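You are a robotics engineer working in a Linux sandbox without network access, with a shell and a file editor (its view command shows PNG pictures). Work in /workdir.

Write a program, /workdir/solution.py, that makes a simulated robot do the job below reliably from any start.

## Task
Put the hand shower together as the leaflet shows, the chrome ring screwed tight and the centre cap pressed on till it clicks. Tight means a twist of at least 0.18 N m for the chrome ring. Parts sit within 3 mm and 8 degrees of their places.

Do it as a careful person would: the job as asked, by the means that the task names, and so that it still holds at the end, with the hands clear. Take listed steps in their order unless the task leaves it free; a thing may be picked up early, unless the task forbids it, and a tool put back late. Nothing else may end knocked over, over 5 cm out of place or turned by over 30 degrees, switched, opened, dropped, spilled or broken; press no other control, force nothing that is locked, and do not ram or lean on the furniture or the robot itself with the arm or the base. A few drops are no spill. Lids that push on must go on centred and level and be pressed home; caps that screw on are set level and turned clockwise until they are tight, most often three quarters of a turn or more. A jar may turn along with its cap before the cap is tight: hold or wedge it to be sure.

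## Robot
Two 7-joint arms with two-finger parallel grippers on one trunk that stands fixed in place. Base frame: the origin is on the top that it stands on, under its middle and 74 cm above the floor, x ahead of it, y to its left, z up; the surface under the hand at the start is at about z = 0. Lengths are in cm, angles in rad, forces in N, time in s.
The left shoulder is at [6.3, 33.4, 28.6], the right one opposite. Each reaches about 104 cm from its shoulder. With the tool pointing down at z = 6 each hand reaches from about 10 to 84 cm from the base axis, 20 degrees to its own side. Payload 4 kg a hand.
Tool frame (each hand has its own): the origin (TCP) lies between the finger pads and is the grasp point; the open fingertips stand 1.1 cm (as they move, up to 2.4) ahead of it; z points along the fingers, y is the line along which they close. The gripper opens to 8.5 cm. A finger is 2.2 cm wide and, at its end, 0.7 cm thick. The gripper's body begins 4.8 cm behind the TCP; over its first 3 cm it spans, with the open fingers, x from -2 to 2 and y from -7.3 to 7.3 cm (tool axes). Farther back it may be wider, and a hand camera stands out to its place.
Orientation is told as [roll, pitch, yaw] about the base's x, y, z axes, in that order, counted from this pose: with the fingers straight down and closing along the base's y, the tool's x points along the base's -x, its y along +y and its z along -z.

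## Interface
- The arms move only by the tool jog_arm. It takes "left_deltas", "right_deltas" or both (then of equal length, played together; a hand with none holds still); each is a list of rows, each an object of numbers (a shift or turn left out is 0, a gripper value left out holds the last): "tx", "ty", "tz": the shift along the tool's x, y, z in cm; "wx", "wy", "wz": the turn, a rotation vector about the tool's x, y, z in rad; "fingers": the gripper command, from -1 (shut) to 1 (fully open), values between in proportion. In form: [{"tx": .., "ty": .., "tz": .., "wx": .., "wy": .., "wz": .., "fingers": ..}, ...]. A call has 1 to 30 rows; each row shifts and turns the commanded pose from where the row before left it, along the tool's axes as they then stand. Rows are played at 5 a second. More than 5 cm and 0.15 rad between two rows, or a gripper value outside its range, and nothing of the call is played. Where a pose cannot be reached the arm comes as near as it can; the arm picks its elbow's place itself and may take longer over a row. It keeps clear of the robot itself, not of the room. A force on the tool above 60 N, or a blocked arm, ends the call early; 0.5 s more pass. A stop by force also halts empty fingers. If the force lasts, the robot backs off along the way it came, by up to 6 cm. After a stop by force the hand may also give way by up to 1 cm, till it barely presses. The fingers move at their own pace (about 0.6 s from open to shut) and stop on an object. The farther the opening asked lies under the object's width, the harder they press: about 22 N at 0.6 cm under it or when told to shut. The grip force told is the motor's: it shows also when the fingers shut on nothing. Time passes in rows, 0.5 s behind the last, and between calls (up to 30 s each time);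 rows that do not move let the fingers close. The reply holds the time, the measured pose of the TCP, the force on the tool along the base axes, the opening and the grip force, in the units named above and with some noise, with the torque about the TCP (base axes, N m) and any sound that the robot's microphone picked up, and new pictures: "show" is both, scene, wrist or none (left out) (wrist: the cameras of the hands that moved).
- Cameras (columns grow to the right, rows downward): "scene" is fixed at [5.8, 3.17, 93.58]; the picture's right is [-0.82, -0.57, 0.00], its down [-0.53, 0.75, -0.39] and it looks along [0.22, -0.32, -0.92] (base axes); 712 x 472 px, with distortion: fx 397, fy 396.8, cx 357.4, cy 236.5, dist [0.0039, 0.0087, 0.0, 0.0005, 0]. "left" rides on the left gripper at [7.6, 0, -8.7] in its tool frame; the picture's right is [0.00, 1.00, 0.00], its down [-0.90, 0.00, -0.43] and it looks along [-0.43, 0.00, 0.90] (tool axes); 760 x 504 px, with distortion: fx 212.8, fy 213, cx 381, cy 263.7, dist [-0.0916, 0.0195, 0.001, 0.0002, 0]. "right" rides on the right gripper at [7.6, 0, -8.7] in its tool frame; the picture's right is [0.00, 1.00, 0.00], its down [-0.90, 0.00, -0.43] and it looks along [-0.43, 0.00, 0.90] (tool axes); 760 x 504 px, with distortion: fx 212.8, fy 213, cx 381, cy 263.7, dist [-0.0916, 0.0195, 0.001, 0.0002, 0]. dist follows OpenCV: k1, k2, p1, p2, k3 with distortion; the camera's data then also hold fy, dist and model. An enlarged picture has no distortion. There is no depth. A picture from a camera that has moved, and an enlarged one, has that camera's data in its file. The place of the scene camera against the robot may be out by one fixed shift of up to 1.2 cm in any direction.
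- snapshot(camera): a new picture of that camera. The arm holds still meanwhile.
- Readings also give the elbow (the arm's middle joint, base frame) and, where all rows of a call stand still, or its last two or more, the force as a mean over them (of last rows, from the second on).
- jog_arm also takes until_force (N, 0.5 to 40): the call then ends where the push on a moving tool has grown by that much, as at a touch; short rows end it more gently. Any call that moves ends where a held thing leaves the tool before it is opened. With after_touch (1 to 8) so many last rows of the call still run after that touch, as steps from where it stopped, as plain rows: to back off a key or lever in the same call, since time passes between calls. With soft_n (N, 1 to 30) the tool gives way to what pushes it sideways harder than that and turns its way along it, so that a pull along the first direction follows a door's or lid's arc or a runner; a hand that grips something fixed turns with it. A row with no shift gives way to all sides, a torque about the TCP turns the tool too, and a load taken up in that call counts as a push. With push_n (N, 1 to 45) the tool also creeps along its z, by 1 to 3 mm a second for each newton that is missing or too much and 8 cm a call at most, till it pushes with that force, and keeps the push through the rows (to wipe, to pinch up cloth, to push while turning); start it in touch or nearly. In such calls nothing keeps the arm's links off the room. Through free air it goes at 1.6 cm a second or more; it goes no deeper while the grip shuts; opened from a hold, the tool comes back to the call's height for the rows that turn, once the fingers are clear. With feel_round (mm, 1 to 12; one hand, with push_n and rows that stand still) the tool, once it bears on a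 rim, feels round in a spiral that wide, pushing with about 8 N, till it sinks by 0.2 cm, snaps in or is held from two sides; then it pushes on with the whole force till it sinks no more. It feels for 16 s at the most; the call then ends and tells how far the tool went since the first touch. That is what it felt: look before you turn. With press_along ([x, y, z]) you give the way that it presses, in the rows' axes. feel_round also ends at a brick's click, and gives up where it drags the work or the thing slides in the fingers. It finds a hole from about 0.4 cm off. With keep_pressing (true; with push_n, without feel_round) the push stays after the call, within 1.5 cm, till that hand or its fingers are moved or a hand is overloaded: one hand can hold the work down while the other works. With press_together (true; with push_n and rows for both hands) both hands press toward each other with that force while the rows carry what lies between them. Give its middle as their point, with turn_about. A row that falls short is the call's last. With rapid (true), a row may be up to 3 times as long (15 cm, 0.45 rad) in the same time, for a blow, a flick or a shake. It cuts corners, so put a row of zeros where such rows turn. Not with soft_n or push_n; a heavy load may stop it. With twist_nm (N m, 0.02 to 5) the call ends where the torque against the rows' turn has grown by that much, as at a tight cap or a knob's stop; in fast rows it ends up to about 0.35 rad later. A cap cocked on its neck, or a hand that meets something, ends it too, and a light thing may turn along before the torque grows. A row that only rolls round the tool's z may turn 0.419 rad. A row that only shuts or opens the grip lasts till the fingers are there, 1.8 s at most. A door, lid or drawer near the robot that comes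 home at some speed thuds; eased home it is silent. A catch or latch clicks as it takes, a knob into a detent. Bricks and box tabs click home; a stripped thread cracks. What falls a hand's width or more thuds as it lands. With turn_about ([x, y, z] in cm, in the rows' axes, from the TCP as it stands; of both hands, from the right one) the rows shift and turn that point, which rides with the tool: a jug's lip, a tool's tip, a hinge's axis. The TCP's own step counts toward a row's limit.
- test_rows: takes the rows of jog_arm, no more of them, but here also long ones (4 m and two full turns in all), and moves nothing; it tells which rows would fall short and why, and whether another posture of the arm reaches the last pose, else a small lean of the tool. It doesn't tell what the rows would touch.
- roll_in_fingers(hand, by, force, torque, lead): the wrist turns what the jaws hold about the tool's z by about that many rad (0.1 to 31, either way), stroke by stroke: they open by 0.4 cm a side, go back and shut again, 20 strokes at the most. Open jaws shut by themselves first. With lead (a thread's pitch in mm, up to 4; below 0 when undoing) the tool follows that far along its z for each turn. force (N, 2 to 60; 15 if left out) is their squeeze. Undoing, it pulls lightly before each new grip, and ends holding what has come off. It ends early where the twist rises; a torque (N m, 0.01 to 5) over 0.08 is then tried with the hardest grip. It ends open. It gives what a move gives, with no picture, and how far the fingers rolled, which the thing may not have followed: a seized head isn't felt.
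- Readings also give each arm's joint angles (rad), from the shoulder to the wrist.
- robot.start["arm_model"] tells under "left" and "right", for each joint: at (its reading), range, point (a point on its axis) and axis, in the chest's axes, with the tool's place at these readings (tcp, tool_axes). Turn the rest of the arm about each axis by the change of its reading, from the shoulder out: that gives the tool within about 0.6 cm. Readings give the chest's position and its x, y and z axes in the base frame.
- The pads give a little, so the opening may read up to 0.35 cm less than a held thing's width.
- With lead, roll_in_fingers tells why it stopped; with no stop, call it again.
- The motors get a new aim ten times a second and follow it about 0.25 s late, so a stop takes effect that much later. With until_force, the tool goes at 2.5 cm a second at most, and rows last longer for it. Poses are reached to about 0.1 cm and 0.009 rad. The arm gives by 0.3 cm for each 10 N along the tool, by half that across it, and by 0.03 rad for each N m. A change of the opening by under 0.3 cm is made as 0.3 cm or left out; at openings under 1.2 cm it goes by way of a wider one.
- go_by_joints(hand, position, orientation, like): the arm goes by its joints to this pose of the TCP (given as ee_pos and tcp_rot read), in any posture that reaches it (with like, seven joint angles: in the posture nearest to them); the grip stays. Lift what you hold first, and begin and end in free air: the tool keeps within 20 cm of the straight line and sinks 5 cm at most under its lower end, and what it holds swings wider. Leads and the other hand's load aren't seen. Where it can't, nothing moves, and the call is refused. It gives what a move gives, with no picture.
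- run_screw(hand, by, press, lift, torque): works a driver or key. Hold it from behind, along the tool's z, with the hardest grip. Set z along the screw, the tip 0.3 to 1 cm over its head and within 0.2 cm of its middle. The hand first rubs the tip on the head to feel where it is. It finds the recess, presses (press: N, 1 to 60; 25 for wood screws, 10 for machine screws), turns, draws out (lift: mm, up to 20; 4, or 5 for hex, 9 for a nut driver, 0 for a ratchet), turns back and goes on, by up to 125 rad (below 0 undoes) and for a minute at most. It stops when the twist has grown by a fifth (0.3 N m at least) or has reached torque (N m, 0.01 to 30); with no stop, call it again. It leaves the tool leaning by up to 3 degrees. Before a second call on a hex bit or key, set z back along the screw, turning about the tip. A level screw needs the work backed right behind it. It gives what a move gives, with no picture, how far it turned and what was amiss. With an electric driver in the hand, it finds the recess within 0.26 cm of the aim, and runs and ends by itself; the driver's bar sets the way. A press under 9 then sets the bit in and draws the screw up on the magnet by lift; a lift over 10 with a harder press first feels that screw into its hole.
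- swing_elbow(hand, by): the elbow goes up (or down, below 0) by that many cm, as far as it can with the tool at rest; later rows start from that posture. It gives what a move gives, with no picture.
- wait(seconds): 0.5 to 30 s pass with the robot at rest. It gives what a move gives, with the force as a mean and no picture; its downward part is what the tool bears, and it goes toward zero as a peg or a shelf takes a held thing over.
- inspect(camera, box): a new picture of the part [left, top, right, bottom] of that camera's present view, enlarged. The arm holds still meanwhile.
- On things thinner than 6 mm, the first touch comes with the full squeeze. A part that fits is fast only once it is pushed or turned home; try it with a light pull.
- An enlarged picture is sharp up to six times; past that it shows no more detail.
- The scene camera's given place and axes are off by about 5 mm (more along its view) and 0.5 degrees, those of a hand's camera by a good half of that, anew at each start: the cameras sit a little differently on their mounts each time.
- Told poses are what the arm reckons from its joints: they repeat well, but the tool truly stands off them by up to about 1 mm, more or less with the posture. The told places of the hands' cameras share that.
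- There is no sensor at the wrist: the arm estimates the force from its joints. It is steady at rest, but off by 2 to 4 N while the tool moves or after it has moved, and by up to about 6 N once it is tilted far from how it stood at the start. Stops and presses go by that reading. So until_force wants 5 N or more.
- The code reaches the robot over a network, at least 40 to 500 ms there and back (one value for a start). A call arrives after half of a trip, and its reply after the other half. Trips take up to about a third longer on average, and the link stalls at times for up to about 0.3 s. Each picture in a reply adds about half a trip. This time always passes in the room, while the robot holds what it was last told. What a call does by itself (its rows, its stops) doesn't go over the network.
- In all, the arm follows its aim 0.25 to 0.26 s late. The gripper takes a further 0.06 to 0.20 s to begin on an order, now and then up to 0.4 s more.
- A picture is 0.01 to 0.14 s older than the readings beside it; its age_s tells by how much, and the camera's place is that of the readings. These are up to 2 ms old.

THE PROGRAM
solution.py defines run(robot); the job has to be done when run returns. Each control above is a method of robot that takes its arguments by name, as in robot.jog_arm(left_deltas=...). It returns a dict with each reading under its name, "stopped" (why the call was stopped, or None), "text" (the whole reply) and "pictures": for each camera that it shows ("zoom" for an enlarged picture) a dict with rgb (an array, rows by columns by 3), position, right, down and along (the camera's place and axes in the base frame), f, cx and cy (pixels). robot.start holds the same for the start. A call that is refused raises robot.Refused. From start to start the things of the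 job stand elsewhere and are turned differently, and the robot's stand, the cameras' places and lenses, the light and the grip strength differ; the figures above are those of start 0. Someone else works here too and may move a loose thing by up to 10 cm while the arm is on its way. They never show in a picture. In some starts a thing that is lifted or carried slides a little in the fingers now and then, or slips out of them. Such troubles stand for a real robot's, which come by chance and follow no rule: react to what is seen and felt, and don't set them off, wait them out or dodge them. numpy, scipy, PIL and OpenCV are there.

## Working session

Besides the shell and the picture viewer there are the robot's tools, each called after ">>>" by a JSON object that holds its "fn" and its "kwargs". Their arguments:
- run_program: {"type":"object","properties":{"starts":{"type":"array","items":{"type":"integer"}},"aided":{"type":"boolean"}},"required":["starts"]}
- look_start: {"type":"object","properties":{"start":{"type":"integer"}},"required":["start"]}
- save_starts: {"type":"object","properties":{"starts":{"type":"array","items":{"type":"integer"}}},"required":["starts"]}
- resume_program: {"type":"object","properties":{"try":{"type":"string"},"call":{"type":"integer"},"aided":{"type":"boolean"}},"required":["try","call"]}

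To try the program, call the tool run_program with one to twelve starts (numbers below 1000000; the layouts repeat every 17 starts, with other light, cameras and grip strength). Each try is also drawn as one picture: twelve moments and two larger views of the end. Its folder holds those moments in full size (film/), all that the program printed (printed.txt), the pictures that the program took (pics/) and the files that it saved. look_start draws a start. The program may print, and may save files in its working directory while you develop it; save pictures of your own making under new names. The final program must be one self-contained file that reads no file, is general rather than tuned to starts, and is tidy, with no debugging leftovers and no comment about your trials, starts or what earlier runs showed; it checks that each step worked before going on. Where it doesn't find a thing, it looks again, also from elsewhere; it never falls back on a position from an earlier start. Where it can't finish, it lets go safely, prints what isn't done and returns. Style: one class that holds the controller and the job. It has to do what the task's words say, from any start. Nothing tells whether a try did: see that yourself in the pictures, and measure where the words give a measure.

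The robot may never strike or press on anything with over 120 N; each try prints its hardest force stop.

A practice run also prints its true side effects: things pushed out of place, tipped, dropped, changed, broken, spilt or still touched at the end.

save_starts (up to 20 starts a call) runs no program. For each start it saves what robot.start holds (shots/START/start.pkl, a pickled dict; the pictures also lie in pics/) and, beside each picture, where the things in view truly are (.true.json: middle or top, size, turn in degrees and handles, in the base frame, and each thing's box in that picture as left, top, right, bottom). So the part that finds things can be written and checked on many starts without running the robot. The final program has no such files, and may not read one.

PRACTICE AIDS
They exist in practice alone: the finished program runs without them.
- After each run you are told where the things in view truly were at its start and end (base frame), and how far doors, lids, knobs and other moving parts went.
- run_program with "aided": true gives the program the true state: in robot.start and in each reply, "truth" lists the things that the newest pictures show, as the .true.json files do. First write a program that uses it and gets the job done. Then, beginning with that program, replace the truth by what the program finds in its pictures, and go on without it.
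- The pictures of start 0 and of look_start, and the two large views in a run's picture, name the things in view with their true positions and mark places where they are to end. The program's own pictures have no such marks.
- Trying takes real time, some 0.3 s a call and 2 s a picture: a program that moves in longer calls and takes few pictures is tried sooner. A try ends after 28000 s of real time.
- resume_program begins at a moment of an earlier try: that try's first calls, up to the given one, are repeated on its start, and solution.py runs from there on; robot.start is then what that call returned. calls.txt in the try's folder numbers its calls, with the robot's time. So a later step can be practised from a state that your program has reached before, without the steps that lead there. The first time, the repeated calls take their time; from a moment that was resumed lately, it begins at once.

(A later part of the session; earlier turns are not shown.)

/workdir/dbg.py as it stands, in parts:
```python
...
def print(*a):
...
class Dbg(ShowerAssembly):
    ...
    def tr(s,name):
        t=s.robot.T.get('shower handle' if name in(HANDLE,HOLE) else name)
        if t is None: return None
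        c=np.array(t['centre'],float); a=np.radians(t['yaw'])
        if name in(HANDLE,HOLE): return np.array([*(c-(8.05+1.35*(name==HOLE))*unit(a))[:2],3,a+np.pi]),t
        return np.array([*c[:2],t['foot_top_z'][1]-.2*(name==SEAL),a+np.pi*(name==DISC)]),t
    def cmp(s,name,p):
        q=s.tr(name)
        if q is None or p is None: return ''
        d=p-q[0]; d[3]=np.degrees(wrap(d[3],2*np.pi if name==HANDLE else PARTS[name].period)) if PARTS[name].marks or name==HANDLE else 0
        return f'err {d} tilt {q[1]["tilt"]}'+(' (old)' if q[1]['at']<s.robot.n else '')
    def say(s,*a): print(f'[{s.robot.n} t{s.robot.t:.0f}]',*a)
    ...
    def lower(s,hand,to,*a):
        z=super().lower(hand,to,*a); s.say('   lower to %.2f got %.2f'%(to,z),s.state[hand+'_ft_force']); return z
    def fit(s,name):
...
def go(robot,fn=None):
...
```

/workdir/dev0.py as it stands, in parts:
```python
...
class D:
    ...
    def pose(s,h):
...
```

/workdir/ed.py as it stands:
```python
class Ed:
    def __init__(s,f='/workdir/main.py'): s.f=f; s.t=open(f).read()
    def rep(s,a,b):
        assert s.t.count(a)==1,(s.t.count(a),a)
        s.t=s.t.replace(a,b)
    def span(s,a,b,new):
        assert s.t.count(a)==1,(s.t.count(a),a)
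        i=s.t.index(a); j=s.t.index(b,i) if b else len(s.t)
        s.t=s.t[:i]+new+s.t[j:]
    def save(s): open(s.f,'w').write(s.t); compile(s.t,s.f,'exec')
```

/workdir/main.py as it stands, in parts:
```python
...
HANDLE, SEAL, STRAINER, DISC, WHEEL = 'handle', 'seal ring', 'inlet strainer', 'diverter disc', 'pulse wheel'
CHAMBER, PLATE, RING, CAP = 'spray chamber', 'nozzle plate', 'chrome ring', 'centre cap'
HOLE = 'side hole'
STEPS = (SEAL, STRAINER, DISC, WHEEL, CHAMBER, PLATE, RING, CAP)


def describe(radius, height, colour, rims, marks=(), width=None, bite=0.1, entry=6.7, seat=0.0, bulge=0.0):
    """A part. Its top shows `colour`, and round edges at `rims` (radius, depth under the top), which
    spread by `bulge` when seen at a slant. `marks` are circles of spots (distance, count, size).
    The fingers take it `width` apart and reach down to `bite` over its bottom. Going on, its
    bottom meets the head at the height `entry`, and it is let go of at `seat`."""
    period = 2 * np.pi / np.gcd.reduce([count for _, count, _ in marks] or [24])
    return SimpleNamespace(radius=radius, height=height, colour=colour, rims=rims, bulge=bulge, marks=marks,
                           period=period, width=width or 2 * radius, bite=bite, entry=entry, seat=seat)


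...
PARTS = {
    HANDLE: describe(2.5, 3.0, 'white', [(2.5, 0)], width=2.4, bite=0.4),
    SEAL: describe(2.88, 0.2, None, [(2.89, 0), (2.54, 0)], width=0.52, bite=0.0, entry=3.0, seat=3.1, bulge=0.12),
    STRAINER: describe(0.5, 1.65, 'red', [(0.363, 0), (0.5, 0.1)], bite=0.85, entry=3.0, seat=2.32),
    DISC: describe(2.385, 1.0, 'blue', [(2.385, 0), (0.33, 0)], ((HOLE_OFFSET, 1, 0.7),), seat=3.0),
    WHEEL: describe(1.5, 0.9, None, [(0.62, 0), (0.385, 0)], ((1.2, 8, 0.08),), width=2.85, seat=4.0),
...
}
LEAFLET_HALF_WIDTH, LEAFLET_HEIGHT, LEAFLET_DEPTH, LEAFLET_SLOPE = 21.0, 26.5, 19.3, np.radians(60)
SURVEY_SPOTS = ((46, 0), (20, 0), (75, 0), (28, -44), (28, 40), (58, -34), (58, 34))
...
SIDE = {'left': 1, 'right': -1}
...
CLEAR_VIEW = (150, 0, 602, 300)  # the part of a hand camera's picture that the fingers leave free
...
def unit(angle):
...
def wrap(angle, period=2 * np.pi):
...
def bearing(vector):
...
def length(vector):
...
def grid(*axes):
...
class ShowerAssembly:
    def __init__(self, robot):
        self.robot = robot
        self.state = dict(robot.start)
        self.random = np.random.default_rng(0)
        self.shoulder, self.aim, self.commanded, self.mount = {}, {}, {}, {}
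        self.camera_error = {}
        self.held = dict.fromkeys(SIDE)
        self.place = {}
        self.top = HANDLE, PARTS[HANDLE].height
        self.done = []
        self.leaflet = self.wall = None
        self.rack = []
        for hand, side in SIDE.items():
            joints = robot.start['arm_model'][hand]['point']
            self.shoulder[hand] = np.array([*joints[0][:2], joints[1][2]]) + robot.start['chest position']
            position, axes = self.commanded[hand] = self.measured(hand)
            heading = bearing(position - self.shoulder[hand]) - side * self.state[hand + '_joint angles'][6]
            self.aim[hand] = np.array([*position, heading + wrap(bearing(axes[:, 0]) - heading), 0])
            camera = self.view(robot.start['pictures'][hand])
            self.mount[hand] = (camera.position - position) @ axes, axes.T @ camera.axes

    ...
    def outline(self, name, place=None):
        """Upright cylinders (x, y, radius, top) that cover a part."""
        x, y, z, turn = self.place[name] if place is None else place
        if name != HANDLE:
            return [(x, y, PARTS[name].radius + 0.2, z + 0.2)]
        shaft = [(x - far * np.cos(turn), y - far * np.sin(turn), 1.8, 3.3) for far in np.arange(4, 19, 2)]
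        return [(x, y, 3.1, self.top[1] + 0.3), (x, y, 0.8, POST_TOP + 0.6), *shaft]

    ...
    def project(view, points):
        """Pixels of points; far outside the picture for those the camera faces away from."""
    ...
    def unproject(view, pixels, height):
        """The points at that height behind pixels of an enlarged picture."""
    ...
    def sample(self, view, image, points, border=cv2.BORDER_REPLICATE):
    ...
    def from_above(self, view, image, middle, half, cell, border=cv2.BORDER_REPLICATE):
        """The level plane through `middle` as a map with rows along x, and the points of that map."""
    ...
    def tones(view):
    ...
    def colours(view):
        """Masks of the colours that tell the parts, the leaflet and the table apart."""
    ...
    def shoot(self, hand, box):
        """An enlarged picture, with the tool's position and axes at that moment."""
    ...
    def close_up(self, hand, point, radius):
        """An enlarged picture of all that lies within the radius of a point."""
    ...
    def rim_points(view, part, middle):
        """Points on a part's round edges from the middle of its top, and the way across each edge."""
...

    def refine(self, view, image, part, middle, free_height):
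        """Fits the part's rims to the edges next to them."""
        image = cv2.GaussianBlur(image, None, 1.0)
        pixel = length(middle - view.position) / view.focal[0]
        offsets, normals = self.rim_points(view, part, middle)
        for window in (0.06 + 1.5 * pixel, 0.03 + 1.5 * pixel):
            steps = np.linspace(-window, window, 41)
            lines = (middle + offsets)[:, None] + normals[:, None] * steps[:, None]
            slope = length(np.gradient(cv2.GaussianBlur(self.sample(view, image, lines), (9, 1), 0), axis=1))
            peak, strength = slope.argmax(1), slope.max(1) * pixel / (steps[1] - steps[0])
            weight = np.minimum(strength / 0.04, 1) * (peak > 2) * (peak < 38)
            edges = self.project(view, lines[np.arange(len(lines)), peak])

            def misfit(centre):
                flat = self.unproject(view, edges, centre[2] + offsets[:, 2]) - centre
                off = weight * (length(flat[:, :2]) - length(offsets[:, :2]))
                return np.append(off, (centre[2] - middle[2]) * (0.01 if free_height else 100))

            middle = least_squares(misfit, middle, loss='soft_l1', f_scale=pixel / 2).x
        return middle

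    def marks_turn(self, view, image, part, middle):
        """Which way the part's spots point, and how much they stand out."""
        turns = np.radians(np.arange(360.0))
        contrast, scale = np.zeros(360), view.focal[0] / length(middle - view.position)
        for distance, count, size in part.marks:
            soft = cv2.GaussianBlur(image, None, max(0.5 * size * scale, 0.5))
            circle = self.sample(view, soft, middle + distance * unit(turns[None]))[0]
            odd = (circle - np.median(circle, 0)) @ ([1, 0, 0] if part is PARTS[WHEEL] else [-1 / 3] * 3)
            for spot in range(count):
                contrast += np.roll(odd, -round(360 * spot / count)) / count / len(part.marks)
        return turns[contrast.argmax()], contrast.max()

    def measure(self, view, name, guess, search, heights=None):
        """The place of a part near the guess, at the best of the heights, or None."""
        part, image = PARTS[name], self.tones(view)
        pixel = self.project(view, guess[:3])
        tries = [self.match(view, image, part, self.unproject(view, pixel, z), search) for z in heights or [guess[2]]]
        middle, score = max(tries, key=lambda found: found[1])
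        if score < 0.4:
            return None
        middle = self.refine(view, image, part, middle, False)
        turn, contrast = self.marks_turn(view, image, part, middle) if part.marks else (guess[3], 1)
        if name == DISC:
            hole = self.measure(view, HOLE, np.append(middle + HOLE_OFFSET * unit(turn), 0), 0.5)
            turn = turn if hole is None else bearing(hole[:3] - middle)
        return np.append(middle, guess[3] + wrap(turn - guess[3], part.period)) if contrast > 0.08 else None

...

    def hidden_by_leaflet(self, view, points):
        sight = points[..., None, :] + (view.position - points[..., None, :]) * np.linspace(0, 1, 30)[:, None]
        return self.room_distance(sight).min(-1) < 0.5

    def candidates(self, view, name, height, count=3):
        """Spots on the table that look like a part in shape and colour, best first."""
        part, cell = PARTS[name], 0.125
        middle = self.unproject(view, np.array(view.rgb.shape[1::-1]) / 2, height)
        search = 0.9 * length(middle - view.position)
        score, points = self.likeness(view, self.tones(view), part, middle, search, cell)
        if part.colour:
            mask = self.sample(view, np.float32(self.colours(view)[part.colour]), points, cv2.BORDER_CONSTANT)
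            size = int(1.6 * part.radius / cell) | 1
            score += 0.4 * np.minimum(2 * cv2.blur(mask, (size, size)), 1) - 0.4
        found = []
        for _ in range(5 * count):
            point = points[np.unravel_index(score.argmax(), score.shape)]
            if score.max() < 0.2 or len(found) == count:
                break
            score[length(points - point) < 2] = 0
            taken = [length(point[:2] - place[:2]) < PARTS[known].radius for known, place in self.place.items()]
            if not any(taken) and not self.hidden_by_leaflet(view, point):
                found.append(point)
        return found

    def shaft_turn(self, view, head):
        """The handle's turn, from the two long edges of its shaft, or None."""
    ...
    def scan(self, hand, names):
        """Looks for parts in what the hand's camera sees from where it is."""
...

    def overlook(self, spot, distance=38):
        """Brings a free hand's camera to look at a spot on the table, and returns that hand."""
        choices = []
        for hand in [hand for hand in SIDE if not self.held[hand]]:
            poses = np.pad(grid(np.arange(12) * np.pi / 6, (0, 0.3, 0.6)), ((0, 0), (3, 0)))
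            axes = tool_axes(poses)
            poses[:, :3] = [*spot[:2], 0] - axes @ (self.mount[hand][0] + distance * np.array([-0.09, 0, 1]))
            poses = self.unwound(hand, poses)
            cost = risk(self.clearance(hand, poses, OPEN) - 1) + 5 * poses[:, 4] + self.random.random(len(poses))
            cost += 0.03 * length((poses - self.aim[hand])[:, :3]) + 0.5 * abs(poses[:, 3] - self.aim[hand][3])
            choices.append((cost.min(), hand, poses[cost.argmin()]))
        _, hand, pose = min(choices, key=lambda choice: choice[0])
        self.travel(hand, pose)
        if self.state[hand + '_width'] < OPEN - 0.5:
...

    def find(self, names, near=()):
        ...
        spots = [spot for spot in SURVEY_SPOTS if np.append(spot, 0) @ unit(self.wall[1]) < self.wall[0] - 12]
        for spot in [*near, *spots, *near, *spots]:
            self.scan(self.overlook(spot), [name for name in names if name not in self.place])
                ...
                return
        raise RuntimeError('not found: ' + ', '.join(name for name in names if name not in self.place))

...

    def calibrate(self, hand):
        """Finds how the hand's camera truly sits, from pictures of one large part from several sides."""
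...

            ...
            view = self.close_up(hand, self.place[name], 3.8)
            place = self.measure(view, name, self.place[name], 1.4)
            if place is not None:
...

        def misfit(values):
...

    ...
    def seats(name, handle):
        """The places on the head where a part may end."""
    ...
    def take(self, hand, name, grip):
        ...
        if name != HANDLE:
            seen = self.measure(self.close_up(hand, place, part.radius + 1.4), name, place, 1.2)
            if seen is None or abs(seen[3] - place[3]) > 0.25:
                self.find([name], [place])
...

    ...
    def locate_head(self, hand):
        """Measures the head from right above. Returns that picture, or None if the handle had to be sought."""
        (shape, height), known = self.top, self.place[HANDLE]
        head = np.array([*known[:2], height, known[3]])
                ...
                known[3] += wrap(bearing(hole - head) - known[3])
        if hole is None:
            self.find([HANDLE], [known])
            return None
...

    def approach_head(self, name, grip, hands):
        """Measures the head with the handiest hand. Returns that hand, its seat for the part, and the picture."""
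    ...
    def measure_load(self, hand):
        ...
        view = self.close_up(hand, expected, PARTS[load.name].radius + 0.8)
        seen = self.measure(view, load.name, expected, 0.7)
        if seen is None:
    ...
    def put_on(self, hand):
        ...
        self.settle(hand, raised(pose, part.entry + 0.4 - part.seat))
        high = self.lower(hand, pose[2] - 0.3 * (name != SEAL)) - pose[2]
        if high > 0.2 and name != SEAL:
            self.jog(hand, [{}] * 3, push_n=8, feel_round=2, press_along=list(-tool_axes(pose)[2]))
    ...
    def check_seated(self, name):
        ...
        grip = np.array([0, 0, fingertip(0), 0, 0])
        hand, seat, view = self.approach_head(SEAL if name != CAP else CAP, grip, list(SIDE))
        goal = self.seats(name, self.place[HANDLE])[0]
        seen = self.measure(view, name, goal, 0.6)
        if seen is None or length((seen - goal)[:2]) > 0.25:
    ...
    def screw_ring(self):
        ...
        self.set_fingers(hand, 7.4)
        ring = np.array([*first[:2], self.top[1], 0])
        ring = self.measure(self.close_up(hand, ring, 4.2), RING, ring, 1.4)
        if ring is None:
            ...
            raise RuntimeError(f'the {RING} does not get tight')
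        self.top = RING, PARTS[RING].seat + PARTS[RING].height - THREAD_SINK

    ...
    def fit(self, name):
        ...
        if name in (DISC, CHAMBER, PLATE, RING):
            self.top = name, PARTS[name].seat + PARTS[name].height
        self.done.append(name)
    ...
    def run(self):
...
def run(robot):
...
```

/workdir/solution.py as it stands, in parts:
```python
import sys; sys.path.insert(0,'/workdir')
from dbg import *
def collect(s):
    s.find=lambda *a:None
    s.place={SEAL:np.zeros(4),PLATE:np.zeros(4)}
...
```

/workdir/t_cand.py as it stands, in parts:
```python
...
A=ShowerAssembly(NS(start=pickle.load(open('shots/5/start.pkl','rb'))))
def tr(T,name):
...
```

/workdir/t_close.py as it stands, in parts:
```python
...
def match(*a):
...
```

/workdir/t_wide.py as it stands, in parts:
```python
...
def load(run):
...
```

View /workdir/v/a.png

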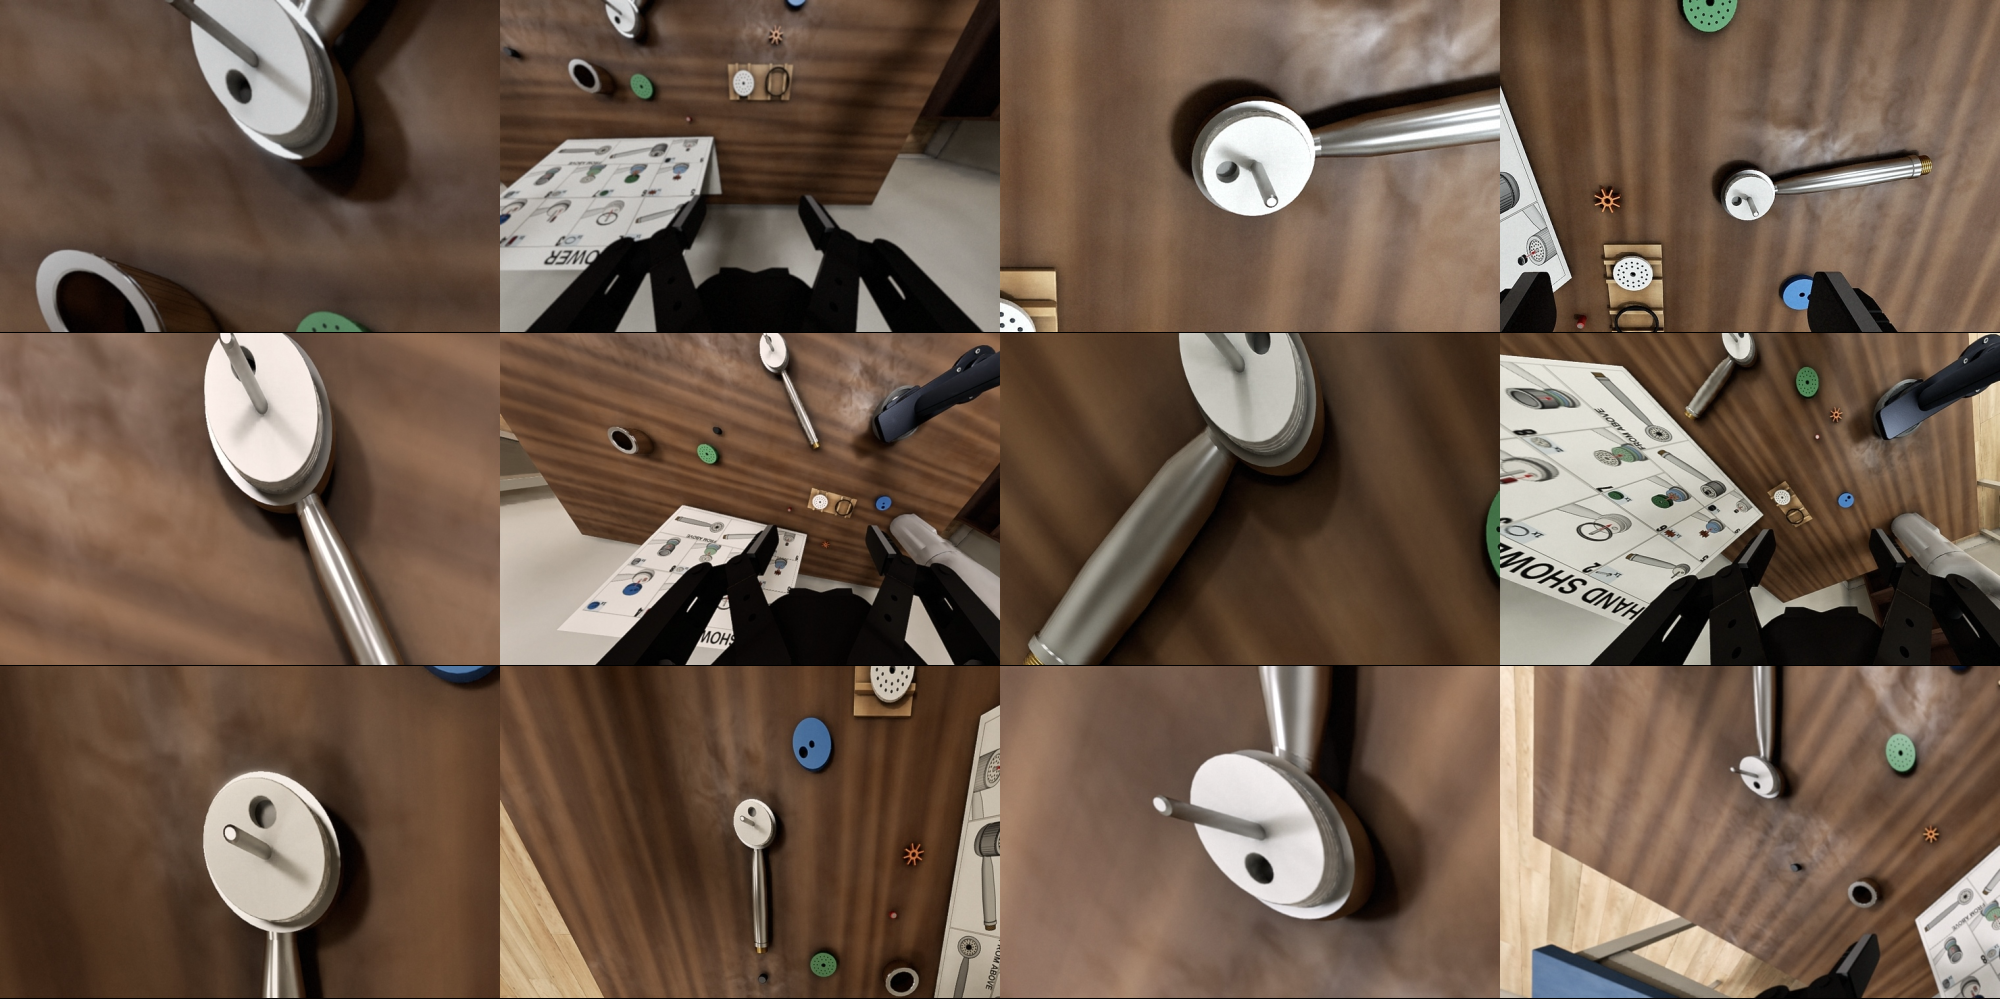

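```bash
cd /workdir && cat > e1.py <<'EOF'
from ed import Ed
e=Ed()
e.span("    def likeness(self","    def match(self",'''    def edge_field(self, view, image, middle, half, cell):
        """A map of the level plane: the doubled direction of its edges as numbers of a size up to 1, and its points."""
        flat, points = self.from_above(view, image, middle, half, cell)
        slope_x, slope_y = np.gradient(cv2.GaussianBlur(flat, None, 1.0), axis=(0, 1))
        field = ((slope_x + 1j * slope_y) ** 2).sum(2)
        return field / (abs(field) + (0.016 + 0.2 * cell) ** 2), points

    def likeness(self, view, image, part, middle, search, cell):
        """For the points around `middle`: how much the edges there run like the part's rims (up to 1)."""
        offsets, normals = self.rim_points(view, part, middle)
        offsets = self.unproject(view, self.project(view, middle + offsets), middle[2]) - middle
        ways = np.exp(2j * bearing(normals))
        if part is PARTS[WHEEL] and cell > 0.1:  # from afar its vanes show better than its hub
            offsets, ways = np.concatenate([offsets, 0.95 * normals, 1.25 * normals]), np.concatenate([ways, -ways, -ways])
        margin = int(abs(offsets).max() / cell) + 2
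        field, points = self.edge_field(view, image, middle, search + margin * cell, cell)
        stencil = np.zeros((2 * margin + 1,) * 2, np.complex64)
        np.add.at(stencil, tuple(np.rint(offsets[:, :2] / cell).astype(int).T + margin), ways)
        score = sum(cv2.matchTemplate(np.float32(half(field)), np.float32(half(stencil)), cv2.TM_CCORR)
                    for half in (np.real, np.imag))
        return score / len(offsets), points[margin:-margin, margin:-margin]

''')
e.span("    def shaft_turn(self","    def scan(self",'''    def shaft_turn(self, view, head):
        """The handle's turn, from the long edges and the grey of its shaft, or None."""
        cell, reach, middle = 0.125, 20, np.array([*head[:2], 1.25])
        field, points = self.edge_field(view, self.tones(view), middle, reach, cell)
        grey = 1 - self.sample(view, np.float32(self.colours(view)['wood']), points)
        turns, aside = np.radians(np.arange(0, 360, 0.5)), np.linspace(-1.2, 1.2, 9)
        offsets = grid(-np.arange(5, 17.5, 0.5), aside) @ [1, 1j] * np.exp(1j * turns)[:, None]
        cells = tuple(np.rint((half(offsets) + reach) / cell).astype(int) for half in (np.real, np.imag))
        score = -(field[cells] * np.exp(-2j * turns)[:, None]).real.mean(1) * grey[cells].mean(1)
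        self.sc = score
        return turns[score.argmax()] if score.max() > 0.2 else None

''')
e.save()
EOF
python e1.py && cat > t_tmp.py <<'EOF'
import glob,os,sys
from t_cand import *
for k in range(17,29):
    L=load(f'025_start{k}'); p=tr(L[-1].T,HANDLE)
    for i,v in enumerate(L):
        if v.by in('shaft','wide'):
            px=A.project(v,np.array([p[:3],p[:3]-17*unit(p[3])]))
            if not ((px>20)&(px<[740,480])).all(): continue
            q=p+[.2,-.2,0,0]; t=A.shaft_turn(v,q); far=abs(wrap(np.radians(np.arange(0,360,.5))-p[3]))>.3
            print(k,v.by,None if t is None else np.degrees(wrap(t-p[3])).round(1),'%.2f other %.2f'%(A.sc.max(),A.sc[far].max()))
EOF
python t_tmp.py
```

```text
17 wide 1.5 0.79 other 0.05
17 wide 0.5 0.61 other 0.02
18 wide -1.0 0.50 other 0.11
18 shaft -1.0 0.51 other 0.11
18 wide -1.5 0.60 other 0.17
19 wide -1.0 0.75 other 0.21
19 shaft -0.5 0.72 other 0.19
20 wide -1.0 0.53 other 0.43
20 shaft -0.5 0.59 other 0.43
21 wide -0.5 0.82 other 0.02
21 shaft 0.5 0.80 other 0.03
21 wide 0.0 0.79 other 0.06
22 wide 1.5 0.59 other 0.04
22 shaft 3.5 0.60 other 0.05
22 wide 3.5 0.62 other 0.03
23 wide 2.0 0.65 other 0.04
23 shaft 0.0 0.63 other 0.03
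24 shaft 3.0 0.68 other 0.05
24 wide 1.0 0.57 other 0.01
25 wide -0.5 0.58 other 0.01
26 wide 1.0 0.79 other 0.08
26 shaft 1.0 0.77 other 0.07
27 wide -2.5 0.74 other 0.56
27 wide 1.0 0.66 other 0.06
28 wide -139.0 0.87 other 0.87
28 shaft -138.0 0.86 other 0.86
```

```bash
cd /workdir && cat > e1.py <<'EOF'
from ed import Ed
e=Ed()
e.span("    def shaft_turn(self","    def scan(self",'''    def shaft_turn(self, view, head):
        """The handle's turn, from its shaft: a band of lengthwise edges with wood on both sides. None if there is none."""
        cell, reach, turns = 0.125, 20, np.radians(np.arange(0, 360, 0.5))
        field, points = self.edge_field(view, self.tones(view), np.array([*head[:2], 1.25]), reach, cell)
        wood = self.sample(view, np.float32(self.colours(view)['wood']), points)

        def band(image, *aside):
            offsets = grid(-np.arange(5, 17.5, 0.5), np.linspace(*aside, 9)) @ [1, 1j] * np.exp(1j * turns)[:, None]
            return image[tuple(np.rint((half(offsets) + reach) / cell).astype(int) for half in (np.real, np.imag))].mean(1)

        edges = -(band(field, -1.3, 1.3) * np.exp(-2j * turns)).real
        score = edges * (1 - band(wood, -1.3, 1.3)) * np.sqrt(band(wood, -3.2, -1.3) * band(wood, 1.3, 3.2))
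        self.sc = score
        return turns[score.argmax()] if score.max() > 0.15 else None

''')
e.save()
EOF
python e1.py; python t_tmp.py
```

```text
17 wide 2.0 0.68 other 0.04
17 wide 1.5 0.55 other 0.02
18 wide -2.5 0.44 other 0.05
18 shaft 0.0 0.45 other 0.04
18 wide -3.5 0.43 other 0.05
19 wide -2.5 0.16 other 0.06
19 shaft -2.5 0.19 other 0.06
20 wide 0.5 0.49 other 0.38
20 shaft 0.5 0.52 other 0.37
21 wide -0.5 0.73 other 0.02
21 shaft -0.5 0.73 other 0.02
21 wide -2.5 0.61 other 0.04
22 wide 1.5 0.51 other 0.03
22 shaft 1.5 0.51 other 0.03
22 wide 3.0 0.56 other 0.03
23 wide 1.5 0.57 other 0.03
23 shaft 0.5 0.58 other 0.03
24 shaft 3.0 0.58 other 0.04
24 wide 2.5 0.51 other 0.01
25 wide 1.0 0.52 other 0.01
26 wide 1.0 0.68 other 0.05
26 shaft 1.0 0.67 other 0.05
27 wide -3.0 0.43 other 0.32
27 wide 0.0 0.58 other 0.04
28 wide -3.0 0.40 other 0.34
28 shaft -2.0 0.40 other 0.34
```

```bash
cd /workdir && cp main.py main_old2.py && cat > e1.py <<'EOF'
from ed import Ed
e=Ed()
e.span("def describe(","LEAFLET_HALF_WIDTH, LEAFLET_HEIGHT",'''def describe(name, radius, height, colour, rims, marks=(), width=None, bite=0.1, entry=6.7, seat=0.0, bulge=0.0):
    """A part. Its top shows `colour`, and round edges at `rims` (radius, depth under the top), which
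    spread by `bulge` when seen at a slant. `marks` are circles of spots (distance, count, size).
    The fingers take it `width` apart and reach down to `bite` over its bottom. Going on, its
    bottom meets the head at the height `entry`, and it is let go of at `seat`."""
    period = 2 * np.pi / np.gcd.reduce([count for _, count, _ in marks] or [24])
    return SimpleNamespace(name=name, radius=radius, height=height, colour=colour, rims=rims, bulge=bulge,
                           marks=marks, period=period, width=width or 2 * radius, bite=bite, entry=entry, seat=seat)


def on_top(part, height):
    """How the head looks with that part uppermost; its middle may be hidden."""
    return describe(HANDLE, part.radius, height, part.colour, [rim for rim in part.rims if rim[0] > 2])


POST_TOP, HOLE_OFFSET, RACK_TOP, SEAL_TOP, THREAD_SINK = 6.7, 1.35, 1.1, 2.4, 0.45
NOZZLES = ((1.15, 10, 0.1), (1.75, 16, 0.1))
HOLE = describe('side hole', 0.55, 0.0, None, [(0.55, 0)])
PARTS = {part.name: part for part in (
    describe(HANDLE, 2.5, 3.0, 'white', [(2.5, 0)], width=2.4, bite=0.4),
    describe(SEAL, 2.88, 0.2, None, [(2.89, 0), (2.54, 0)], width=0.52, bite=0.0, entry=3.0, seat=3.1, bulge=0.12),
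    describe(STRAINER, 0.5, 1.65, 'red', [(0.363, 0), (0.5, 0.1)], bite=0.85, entry=3.0, seat=2.32),
    describe(DISC, 2.385, 1.0, 'blue', [(2.385, 0), (0.33, 0)], ((HOLE_OFFSET, 1, 0.7),), seat=3.0),
    describe(WHEEL, 1.5, 0.9, None, [(0.62, 0), (0.385, 0)], ((1.2, 8, 0.08),), width=2.85, seat=4.0),
    describe(CHAMBER, 2.385, 1.3, 'green', [(2.385, 0), (0.4, 0)], NOZZLES, seat=4.0),
    describe(PLATE, 2.39, 0.45, 'white', [(2.39, 0), (0.4, 0)], NOZZLES, width=4.7, bite=0.03, seat=5.3),
    describe(RING, 2.88, 3.7, None, [(2.15, 0), (2.06, 0.09), (2.86, 0)], bite=1.5, entry=5.8, seat=2.85),
    describe(CAP, 0.79, 1.2, 'dark', [(0.68, 0), (0.79, 0.11), (0.79, 1.2)], bite=0.4, seat=6.0))}
''')
e.rep("HOLE = 'side hole'\n","")
e.rep("self.top = HANDLE, PARTS[HANDLE].height","self.top = PARTS[HANDLE]")
e.rep("self.top[1] + 0.3","self.top.height + 0.3")
e.rep("def refine(self, view, image, part, middle, free_height):","def refine(self, view, image, part, middle):")
e.span("            def misfit(centre):","        return middle\n",'''            flat = self.unproject(view, edges, middle[2] + offsets[:, 2])[:, :2]
            fit = least_squares(lambda centre: weight * (length(flat - centre) - length(offsets[:, :2])),
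                                middle[:2], loss='soft_l1', f_scale=pixel / 2)
            middle = np.append(fit.x, middle[2])
''')
e.span("    def measure(self, view, name","    def hidden_by_leaflet",'''    def measure(self, view, part, guess, search, least=0.45):
        """The place of a part near the guess and at its height, or None if it fits worse than `least`."""
        image = self.tones(view)
        middle, score = self.match(view, image, part, guess[:3], search)
        if score < least:
            return None
        middle = self.refine(view, image, part, middle)
        turn, contrast = self.marks_turn(view, image, part, middle) if part.marks else (guess[3], 1)
        if part.name == DISC:
            hole = self.measure(view, HOLE, np.append(middle + HOLE_OFFSET * unit(turn), 0), 0.5)
            turn = turn if hole is None else bearing(hole[:3] - middle)
        return np.append(middle, guess[3] + wrap(turn - guess[3], part.period)) if contrast > 0.08 else None

    def on_or_off_rack(self, view, part, guess, search):
        """The guess at the height that fits the picture best."""
        if part.name not in (SEAL, PLATE):
            return guess
        tries = [self.unproject(view, self.project(view, guess[:3]), part.height + z) for z in (RACK_TOP, 0)]
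        on, off = (self.match(view, self.tones(view), part, point, search)[1] for point in tries)
        return np.append(tries[off > on + 0.03], guess[3])

    def shows_colour(self, view, part, place):
        """The share of a part's top that has its colour."""
        points = place[:3] + part.radius * np.linspace(0.3, 0.9, 8)[:, None, None] * unit(np.arange(48) * np.pi / 24)
        return self.sample(view, np.float32(self.colours(view)[part.colour]), points).mean() if part.colour else 1

'''.replace("tries[off > on + 0.03]","tries[int(off > on + 0.03)]"))
e.span("    def candidates(self","        middle = self.unproject(view, np.array(view.rgb",'''    def candidates(self, view, part, least, count=3):
        """Spots on the table that look like a part in shape and colour, best first."""
        cell, height = 0.125, part.height + RACK_TOP * (part.name in (SEAL, PLATE))
''')
e.rep("if score.max() < 0.2 or len(found) == count:","if score.max() < least or len(found) == count:")
e.rep("                found.append(point)\n","                found.append(np.append(point, 0))\n")
e.rep("np.sqrt(band(wood, -3.2, -1.3) * band(wood, 1.3, 3.2))\n        self.sc = score","np.sqrt(0.2 + band(wood, -3.2, -1.3) * band(wood, 1.3, 3.2))")
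e.span("    def scan(self","    def overlook(",'''    def scan(self, hand, names, least):
        """Looks for parts in what the hand's camera sees from where it is."""
        view = self.shoot(hand, CLEAR_VIEW)
        for name in names:
            part = self.top if name == HANDLE else PARTS[name]
            for guess in self.candidates(view, part, least - 0.42):
                close = self.close_up(hand, guess, part.radius + 2)
                place = self.measure(close, part, self.on_or_off_rack(close, part, guess, 1.5), 1.5, least)
                if place is not None and self.shows_colour(close, part, place) > 0.15:
                    self.place[name] = place
                    break
        if HANDLE in names and HANDLE in self.place:
            head = self.place.pop(HANDLE)
            turn = self.shaft_turn(self.shoot(self.overlook(head), CLEAR_VIEW), head)
            if turn is not None:
                self.place[HANDLE] = np.array([*head[:2], PARTS[HANDLE].height, turn])

''')
e.span("        for spot in [*near, *spots, *near, *spots]:","        raise RuntimeError('not found",'''        for least in (0.74, 0.6):
            for spot in [*near, *spots]:
                self.scan(self.overlook(spot), [name for name in names if name not in self.place], least)
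                if all(name in self.place for name in names):
                    return
''')
e.rep("place = self.measure(view, name, self.place[name], 1.4)","place = self.measure(view, PARTS[name], self.place[name], 1.4)")
e.rep("""            seen = self.measure(self.close_up(hand, place, part.radius + 1.4), name, place, 1.2)
""","""            view = self.close_up(hand, place, part.radius + 1.6)
            seen = self.measure(view, part, self.on_or_off_rack(view, part, place, 1.4), 1.4, 0.6)
""")
e.span("        (shape, height), known = self.top","        if hole is None:\n            self.find",'''        known = self.place[HANDLE]
        head = np.array([*known[:2], self.top.height, known[3]])
        view = self.close_up(hand, head, 3.9)
        head = hole = self.measure(view, self.top, head, 1.2)
        if head is not None and DISC not in self.done:
            part, height = (PARTS[STRAINER], 4.0) if STRAINER in self.done else (HOLE, head[2])
            hole = self.measure(view, part, np.array([*self.seats(STRAINER, head)[0, :2], height, 0]), 0.45)
            if hole is not None:
                known[3] += wrap(bearing(hole - head) - known[3])
''')
e.rep("seen = self.measure(view, load.name, expected, 0.7)","seen = self.measure(view, PARTS[load.name], expected, 0.7)")
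e.rep("seen = self.measure(view, name, goal, 0.6)","seen = self.measure(view, PARTS[name], goal, 0.6)")
e.rep("self.top[1], 0])","self.top.height, 0])")
e.rep("ring, 4.2), RING, ring, 1.4)","ring, 4.2), self.top, ring, 1.4)")
e.rep("self.top = RING, PARTS[RING].seat + PARTS[RING].height - THREAD_SINK","self.top.height -= THREAD_SINK")
e.rep("self.top = name, PARTS[name].seat + PARTS[name].height","self.top = on_top(PARTS[name], PARTS[name].seat + PARTS[name].height)")
e.save()
e=Ed('/workdir/dbg.py')
e.span("    def measure(s","    def calibrate",'''    def measure(s,view,part,guess,search,*a):
        by=sys._getframe(1).f_code.co_name; name=part.name
        p=super().measure(view,part,guess,search,*a)
        if by!='measure':
            s.log[-1]['calls'].append((by,part,guess.copy(),search,a,p))
            if by!='calibrate' or p is None: s.say('  ',by,name,s.scores,p,'moved %.2f'%length((p-guess)[:2]) if p is not None else guess,s.cmp(name,p))
            s.scores=[]
        return p
''')
e.rep("if name in(HANDLE,HOLE) else name","if name in(HANDLE,'side hole') else name")
e.rep("if name in(HANDLE,HOLE): return np.array([*(c-(8.05+1.35*(name==HOLE))","if name in(HANDLE,'side hole'): return np.array([*(c-(8.05+1.35*(name!=HANDLE))")
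e.rep("if PARTS[name].marks or name==HANDLE else 0","if name==HANDLE or name in PARTS and PARTS[name].marks else 0")
e.save()
open('/workdir/solution.py','w').write("import sys; sys.path.insert(0,'/workdir')\nfrom dbg import go\ndef run(robot): go(robot)\n")
EOF
python e1.py && grep -n "HOLE\b" main.py dbg.py | head -20
```

```text
main.py:40:HOLE = describe('side hole', 0.55, 0.0, None, [(0.55, 0)])
main.py:488:            hole = self.measure(view, HOLE, np.append(middle + HOLE_OFFSET * unit(turn), 0), 0.5)
main.py:836:            part, height = (PARTS[STRAINER], 4.0) if STRAINER in self.done else (HOLE, head[2])
```

>>> {"fn": "run_program", "kwargs": {"starts": [14], "aided": true}}

```text
start 14: the program ran to its end; ended at 203 s after 150 calls; force stops 0; side effects: shower wheel is still touched; picture: runs/026_start14/film.png
truly, at the start (base frame, cm): shower handle middle [36.7, -12.5, 3.4], turned -53.0 degrees; seal ring middle [21.1, 14.7, 1.3], turned -45.0 degrees; inlet strainer middle [33.3, -20.4, 0.8], turned -1.0 degrees; diverter disc middle [32.0, 6.3, 0.5], turned -85.0 degrees; pulse wheel middle [18.1, -18.6, 0.5], turned 174.0 degrees; spray chamber middle [52.9, -13.2, 0.7], turned -137.0 degrees; nozzle plate middle [26.9, 10.2, 1.4], turned -42.0 degrees; chrome ring middle [41.1, 2.0, 1.8], turned 20.0 degrees; centre cap middle [51.9, -27.2, 0.6], turned 164.0 degrees; leaflet middle [52.1, 17.0, 13.3], turned -51.0 degrees
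truly, at the end (base frame, cm): shower handle middle [36.6, -12.4, 3.4], turned -53.0 degrees; seal ring middle [31.7, -6.0, 2.2], turned -55.0 degrees; inlet strainer middle [31.0, -5.0, 3.1], turned 67.0 degrees; diverter disc middle [31.8, -6.0, 3.5], turned -54.0 degrees; pulse wheel middle [31.8, -6.0, 8.2], turned 171.0 degrees; spray chamber middle [52.9, -13.2, 0.7], turned -137.0 degrees; nozzle plate middle [26.9, 10.2, 1.4], turned -42.0 degrees; chrome ring middle [41.1, 2.0, 1.8], turned 20.0 degrees; centre cap middle [51.9, -27.2, 0.6], turned 164.0 degrees; leaflet middle [52.1, 17.0, 13.3], turned -51.0 degrees
CRASH RuntimeError('the pulse wheel has shifted in the fingers')
```

```bash
cd /workdir && cat runs/026_start14/dbg.txt | cut -c1-200
```

```text
[4 t3] find ['diverter disc', 'spray chamber', 'nozzle plate', 'handle', 'chrome ring', 'seal ring', 'pulse wheel', 'inlet strainer', 'centre cap']
[5 t6]  overlook (46, 0) left [50.15 -0.01 29.3  -3.14  0.  ]
[7 t6]    scan diverter disc [0.99, 0.99] [32.2   6.08  1.    1.66] moved 0.12 err [ 0.2  -0.22  0.   -0.13] tilt 0
[8 t6]    scan spray chamber [0.99] [ 52.86 -13.42   1.3    0.73] moved 0.11 err [-0.04 -0.22 -0.   -1.  ] tilt 0
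[9 t6]    scan nozzle plate [0.98, 0.88, 0.98] [27.05 10.04  1.55 -0.77] moved 0.08 err [ 0.15 -0.16 -0.05 -2.  ] tilt 0
[10 t6]    scan handle [0.81] [31.98 -6.25  3.    0.  ] moved 0.14 err [   0.13   -0.17    0.   -127.  ] tilt 0
[11 t6]    scan chrome ring [0.94] [41.22  1.71  3.7   0.  ] moved 0.05 err [ 0.12 -0.29  0.    0.  ] tilt 0
[12 t6]    scan seal ring [0.54, 0.55, 0.54] None [21.48 14.47  1.3   0.  ] 
[13 t6]    scan pulse wheel [0.41] None [23.32 18.84  0.9   0.  ] 
[14 t6]    scan pulse wheel [0.35] None [31.07 10.96  0.9   0.  ] 
[15 t6]    scan pulse wheel [0.34] None [25.82 16.34  0.9   0.  ] 
[16 t6]    scan inlet strainer [0.93] [ 33.32 -20.46   1.65   0.  ] moved 0.94 err [ 0.02 -0.06 -0.05  0.  ] tilt 0
[17 t6]    scan centre cap [0.91] [ 51.81 -27.31   1.2    0.  ] moved 1.20 err [-0.09 -0.11  0.    0.  ] tilt 0
[18 t14]  overlook [31.98 -6.25  3.    0.  ] left [34.07 -2.66 29.3  -2.09  0.  ]
[20 t16]  overlook (20, 0) left [23.6   2.06 29.3  -2.62  0.  ]
[22 t16]    scan seal ring [0.97, 0.91, 0.97] [21.44 14.42  1.3   0.  ] moved 0.03 err [ 0.34 -0.28 -0.    0.  ] tilt 0
[23 t16]    scan pulse wheel [0.78] [ 18.24 -18.71   0.9   -0.1 ] moved 0.03 err [ 0.14 -0.11 -0.    0.  ] tilt 0
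[23 t16]   found diverter disc [32.2   6.08  1.    1.66] err [ 0.2  -0.22  0.   -0.13] tilt 0
[23 t16]   found spray chamber [ 52.86 -13.42   1.3    0.73] err [-0.04 -0.22 -0.   -1.  ] tilt 0
[23 t16]   found nozzle plate [27.05 10.04  1.55 -0.77] err [ 0.15 -0.16 -0.05 -2.  ] tilt 0
[23 t16]   found handle [31.98 -6.25  3.    2.25] err [ 0.13 -0.17  0.    2.  ] tilt 0
[23 t16]   found chrome ring [41.22  1.71  3.7   0.  ] err [ 0.12 -0.29  0.    0.  ] tilt 0
[23 t16]   found seal ring [21.44 14.42  1.3   0.  ] err [ 0.34 -0.28 -0.    0.  ] tilt 0
[23 t16]   found pulse wheel [ 18.24 -18.71   0.9   -0.1 ] err [ 0.14 -0.11 -0.    0.  ] tilt 0
[23 t16]   found inlet strainer [ 33.32 -20.46   1.65   0.  ] err [ 0.02 -0.06 -0.05  0.  ] tilt 0
[23 t16]   found centre cap [ 51.81 -27.31   1.2    0.  ] err [-0.09 -0.11  0.    0.  ] tilt 0
[42 t44] calibrated left [ 0.24 -0.12 -0.29] [-6.02  2.12 -2.28] n 9 max res 0.022
[43 t48]  parked left [35.87 29.99 34.   -0.1  -0.  ]
[62 t78] calibrated right [-0.16  0.13 -0.19] [ 1.81  1.52 -0.56] n 9 max res 0.042
[62 t78] === fit seal ring
[62 t78] take right seal ring [0.   2.6  2.28 1.31 0.  ]
[65 t84]    take seal ring [0.99, 0.8, 0.99] [21.13 14.75  1.3   0.  ] moved 0.46 err [0.03 0.05 0.   0.  ] tilt 0
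[67 t87]    lower to 3.68 got 3.65 [-0.3, -0.3, 1.7]
[69 t90]  took [0.03 2.6  2.28 1.31 0.  ] 0.56 [18.62 15.42  3.58  1.31  0.  ] [0.0, 1.4, 0.8]
[72 t95]    locate_head handle [0.99] [31.91 -6.03  3.    2.25] moved 0.22 err [0.06 0.04 0.   2.  ] tilt 0
[72 t95]    locate_head side hole [0.98] [31.11 -4.95  3.    0.  ] moved 0.06 err [0.07 0.04 0.   0.  ] tilt 0
[74 t97]    measure_load seal ring [0.79] [31.98 -5.99  7.44 -0.15] moved 0.11 err [ 0.08  0.01 -0.06  0.  ] tilt 0
[74 t97]  load change [-0.05  0.02  0.02  0.    0.  ]
[78 t102]    lower to 5.59 got 5.54 [-1.2, -0.9, 0.4]
[82 t106]    locate_head handle [1.0] [31.88 -6.03  3.    2.21] moved 0.03 err [ 0.02  0.04  0.   -0.45] tilt 0
[82 t106]    locate_head side hole [0.98] [31.08 -4.96  3.    0.  ] moved 0.02 err [0.04 0.04 0.   0.  ] tilt 0
[82 t106]    check_seated seal ring [0.68] [31.98 -6.03  3.3   2.21] moved 0.11 err [0.18 0.07 1.1  0.  ] tilt 0
[86 t113]    lower to 4.35 got 4.39 [0.2, -1.6, 3.0]
[87 t114] === fit inlet strainer
[87 t114] take left inlet strainer [0.   0.   1.68 4.19 0.  ]
[88 t118]  parked right [ 33.65 -44.69  34.     1.1   -0.  ]
[91 t123]    take inlet strainer [0.98] [ 33.33 -20.35   1.65   0.  ] moved 0.12 err [ 0.03  0.05 -0.05  0.  ] tilt 0
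[93 t127]    lower to 3.43 got 3.42 [0.3, -0.6, 1.8]
[96 t131]  took [-0.02  0.    1.7   4.19  0.  ] 1.01 [ 33.33 -20.35   3.33  -2.09   0.  ] [0.9, -1.4, 0.4]
[99 t135]    locate_head handle [1.0] [31.92 -6.07  3.    2.21] moved 0.06 err [ 0.06  0.    0.   -0.42] tilt 0
[99 t135]    locate_head side hole [0.98] [31.11 -4.98  3.    0.  ] moved 0.00 err [0.07 0.01 0.   0.  ] tilt 0
[101 t137]    measure_load inlet strainer [0.72] [31.23 -4.98  8.98 -5.12] moved 0.14 err [ 0.03  0.02 -0.02  0.  ] tilt 1
[101 t137]  load change [-0.01 -0.01 -0.06  0.    0.  ]
[105 t142]    lower to 5.31 got 6.29 [1.9, -0.2, 0.8]
   [106] STOPPED stopped in row 3 (left hand): it sank and bears again, or is held from two sides; the commanded pose is now the measured one
[110 t149]    locate_head handle [1.0] [31.96 -6.13  3.    2.21] moved 0.07 err [ 0.1   0.04  0.   -0.36] tilt 0
[110 t149]    locate_head inlet strainer [0.96] [31.18 -5.07  4.    0.  ] moved 0.04 err [0.08 0.03 0.   0.  ] tilt 0
[110 t149]    check_seated inlet strainer [0.96] [31.18 -5.07  3.97  2.2 ] moved 0.03 err [ 0.08  0.03 -0.03  0.  ] tilt 0
[110 t149] === fit diverter disc
[110 t149] take left diverter disc [0.   0.   1.26 3.93 0.  ]
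[113 t153]    take diverter disc [0.99, 0.99] [32.09  6.34  1.    1.66] moved 0.06 err [ 0.09  0.04  0.   -0.14] tilt 0
[115 t156]    lower to 2.36 got 2.33 [0.2, -0.5, 0.6]
[121 t162]  took [-0.04  0.    1.35  3.93  0.  ] 4.79 [32.09  6.34  2.26 -0.7   0.  ] [0.0, 0.2, -0.3]
[124 t166]    locate_head handle [1.0] [31.96 -6.13  3.    2.2 ] moved 0.01 err [ 0.11  0.04  0.   -0.71] tilt 0
[124 t166]    locate_head inlet strainer [0.97] [31.19 -5.07  4.    0.  ] moved 0.03 err [0.09 0.03 0.   0.  ] tilt 0
[126 t168]    measure_load diverter disc [0.95, 0.96] [32.07 -6.15  8.26 -4.08] moved 0.01 err [ 0.07  0.05 -0.04  0.33] tilt 0
[126 t168]  load change [-0.14 -0.   -0.01  0.01  0.  ]
[132 t175]    lower to 5.04 got 9.04 [0.4, 0.4, 0.7]
   [133] STOPPED stopped in row 3 (left hand): it sank and bears again, or is held from two sides; the commanded pose is now the measured one
[137 t186]    locate_head handle [0.99] [31.83 -6.02  4.    2.2 ] moved 0.17 err [ 0.08 -0.05  1.   -0.95] tilt 0
[137 t186]    check_seated diverter disc [0.87, 0.98] [31.83 -6.    4.    2.21] moved 0.02 err [ 0.03 -0.    0.    0.53] tilt 0
[137 t186] === fit pulse wheel
[137 t186] take left pulse wheel [0.   0.   1.61 5.11 0.  ]
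[140 t190]    take pulse wheel [0.78] [ 18.12 -18.57   0.9   -0.1 ] moved 0.19 err [ 0.02  0.03 -0.    0.  ] tilt 0
[142 t194]    lower to 2.61 got 2.62 [0.2, -0.4, -0.5]
[145 t197]  took [-0.02  0.    1.63  5.11  0.  ] 2.83 [ 18.12 -18.57   2.51  -1.28   0.  ] [0.9, -0.3, 0.1]
[148 t201]    locate_head handle [1.0] [31.82 -6.04  4.    2.2 ] moved 0.02 err [ 0.06 -0.06  1.   -0.95] tilt 0
[150 t203]    measure_load pulse wheel [0.73] None [31.78 -6.03  8.14 -6.43] 
[150 t203] Traceback (most recent call last):
  File "/workdir/dbg.py", line 75, in go
    try: (fn or Dbg.run)(d)
         ~~~~~~~~~~~~~~~^^^
  File "/workdir/main.py", line 1011, in run
    self.fit(name)
    ~~~~~~~~^^^^^^
  File "/workdir/dbg.py", line 71, in fit
    s.say('=== fit',name); super().fit(name)
                           ~~~~~~~~~~~^^^^^^
  File "/workdir/main.py", line 993, in fit
    self.put_on(hand)
    ~~~~~~~~~~~^^^^^^
  File "/workdir/main.py", line 884, in put_on
    self.measure_load(hand)
    ~~~~~~~~~~~~~~~~~^^^^^^
  File "/workdir/dbg.py", line 67, in measure_load
    g=s.held[hand].grip.copy(); super().measure_load(hand); s.say(' load change',s.held[hand].grip-g)
                                ~~~~~~~~~~~~~~~~~~~~^^^^^^
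  File "/workdir/main.py", line 873, in measure_load
    raise RuntimeError(f'the {load.name} has shifted in the fingers')
RuntimeError: the pulse wheel has shifted in the fingers

PRINT CRASH RuntimeError('the pulse wheel has shifted in the fingers')
[150 t203] end; pictures 51
```

```bash
cd /workdir && cat > e1.py <<'EOF'
from ed import Ed
e=Ed()
e.rep("([1, 0, 0] if part is PARTS[WHEEL] else","([1, 0, -0.6] if part.name == WHEEL else")
e.rep("if part is PARTS[WHEEL] and cell","if part.name == WHEEL and cell")
e.rep("entry=3.0, seat=3.1, bulge","entry=3.0, seat=2.0, bulge")
e.rep("""        high = self.lower(hand, pose[2] - 0.3 * (name != SEAL)) - pose[2]
""","""        pose[2] += SEAL_DROP * (name == SEAL)
        high = self.lower(hand, pose[2] - 0.4 * (name != SEAL)) - pose[2]
""")
e.rep("POST_TOP, HOLE_OFFSET, RACK_TOP, SEAL_TOP, THREAD_SINK = 6.7, 1.35, 1.1, 2.4, 0.45","POST_TOP, HOLE_OFFSET, RACK_TOP, SEAL_TOP, SEAL_DROP, THREAD_SINK = 6.7, 1.35, 1.1, 2.4, 1.1, 0.45")
e.rep("""        hand, seat, view = self.approach_head(SEAL if name != CAP else CAP, grip, list(SIDE))""","""        hand, seat, view = self.approach_head(CAP if name == CAP else SEAL, grip, list(SIDE))""")
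e.save()
e=Ed('/workdir/dbg.py')
e.rep("s.say('   lower to %.2f got %.2f'%(to,z),s.state[hand+'_ft_force'])","s.say('   lower to %.2f got %.2f'%(to,z),s.state[hand+'_ft_force'],'TOUCH' if s.state['stopped'] else '')")
e.save()
EOF
python e1.py
```

```text
(no output)
```

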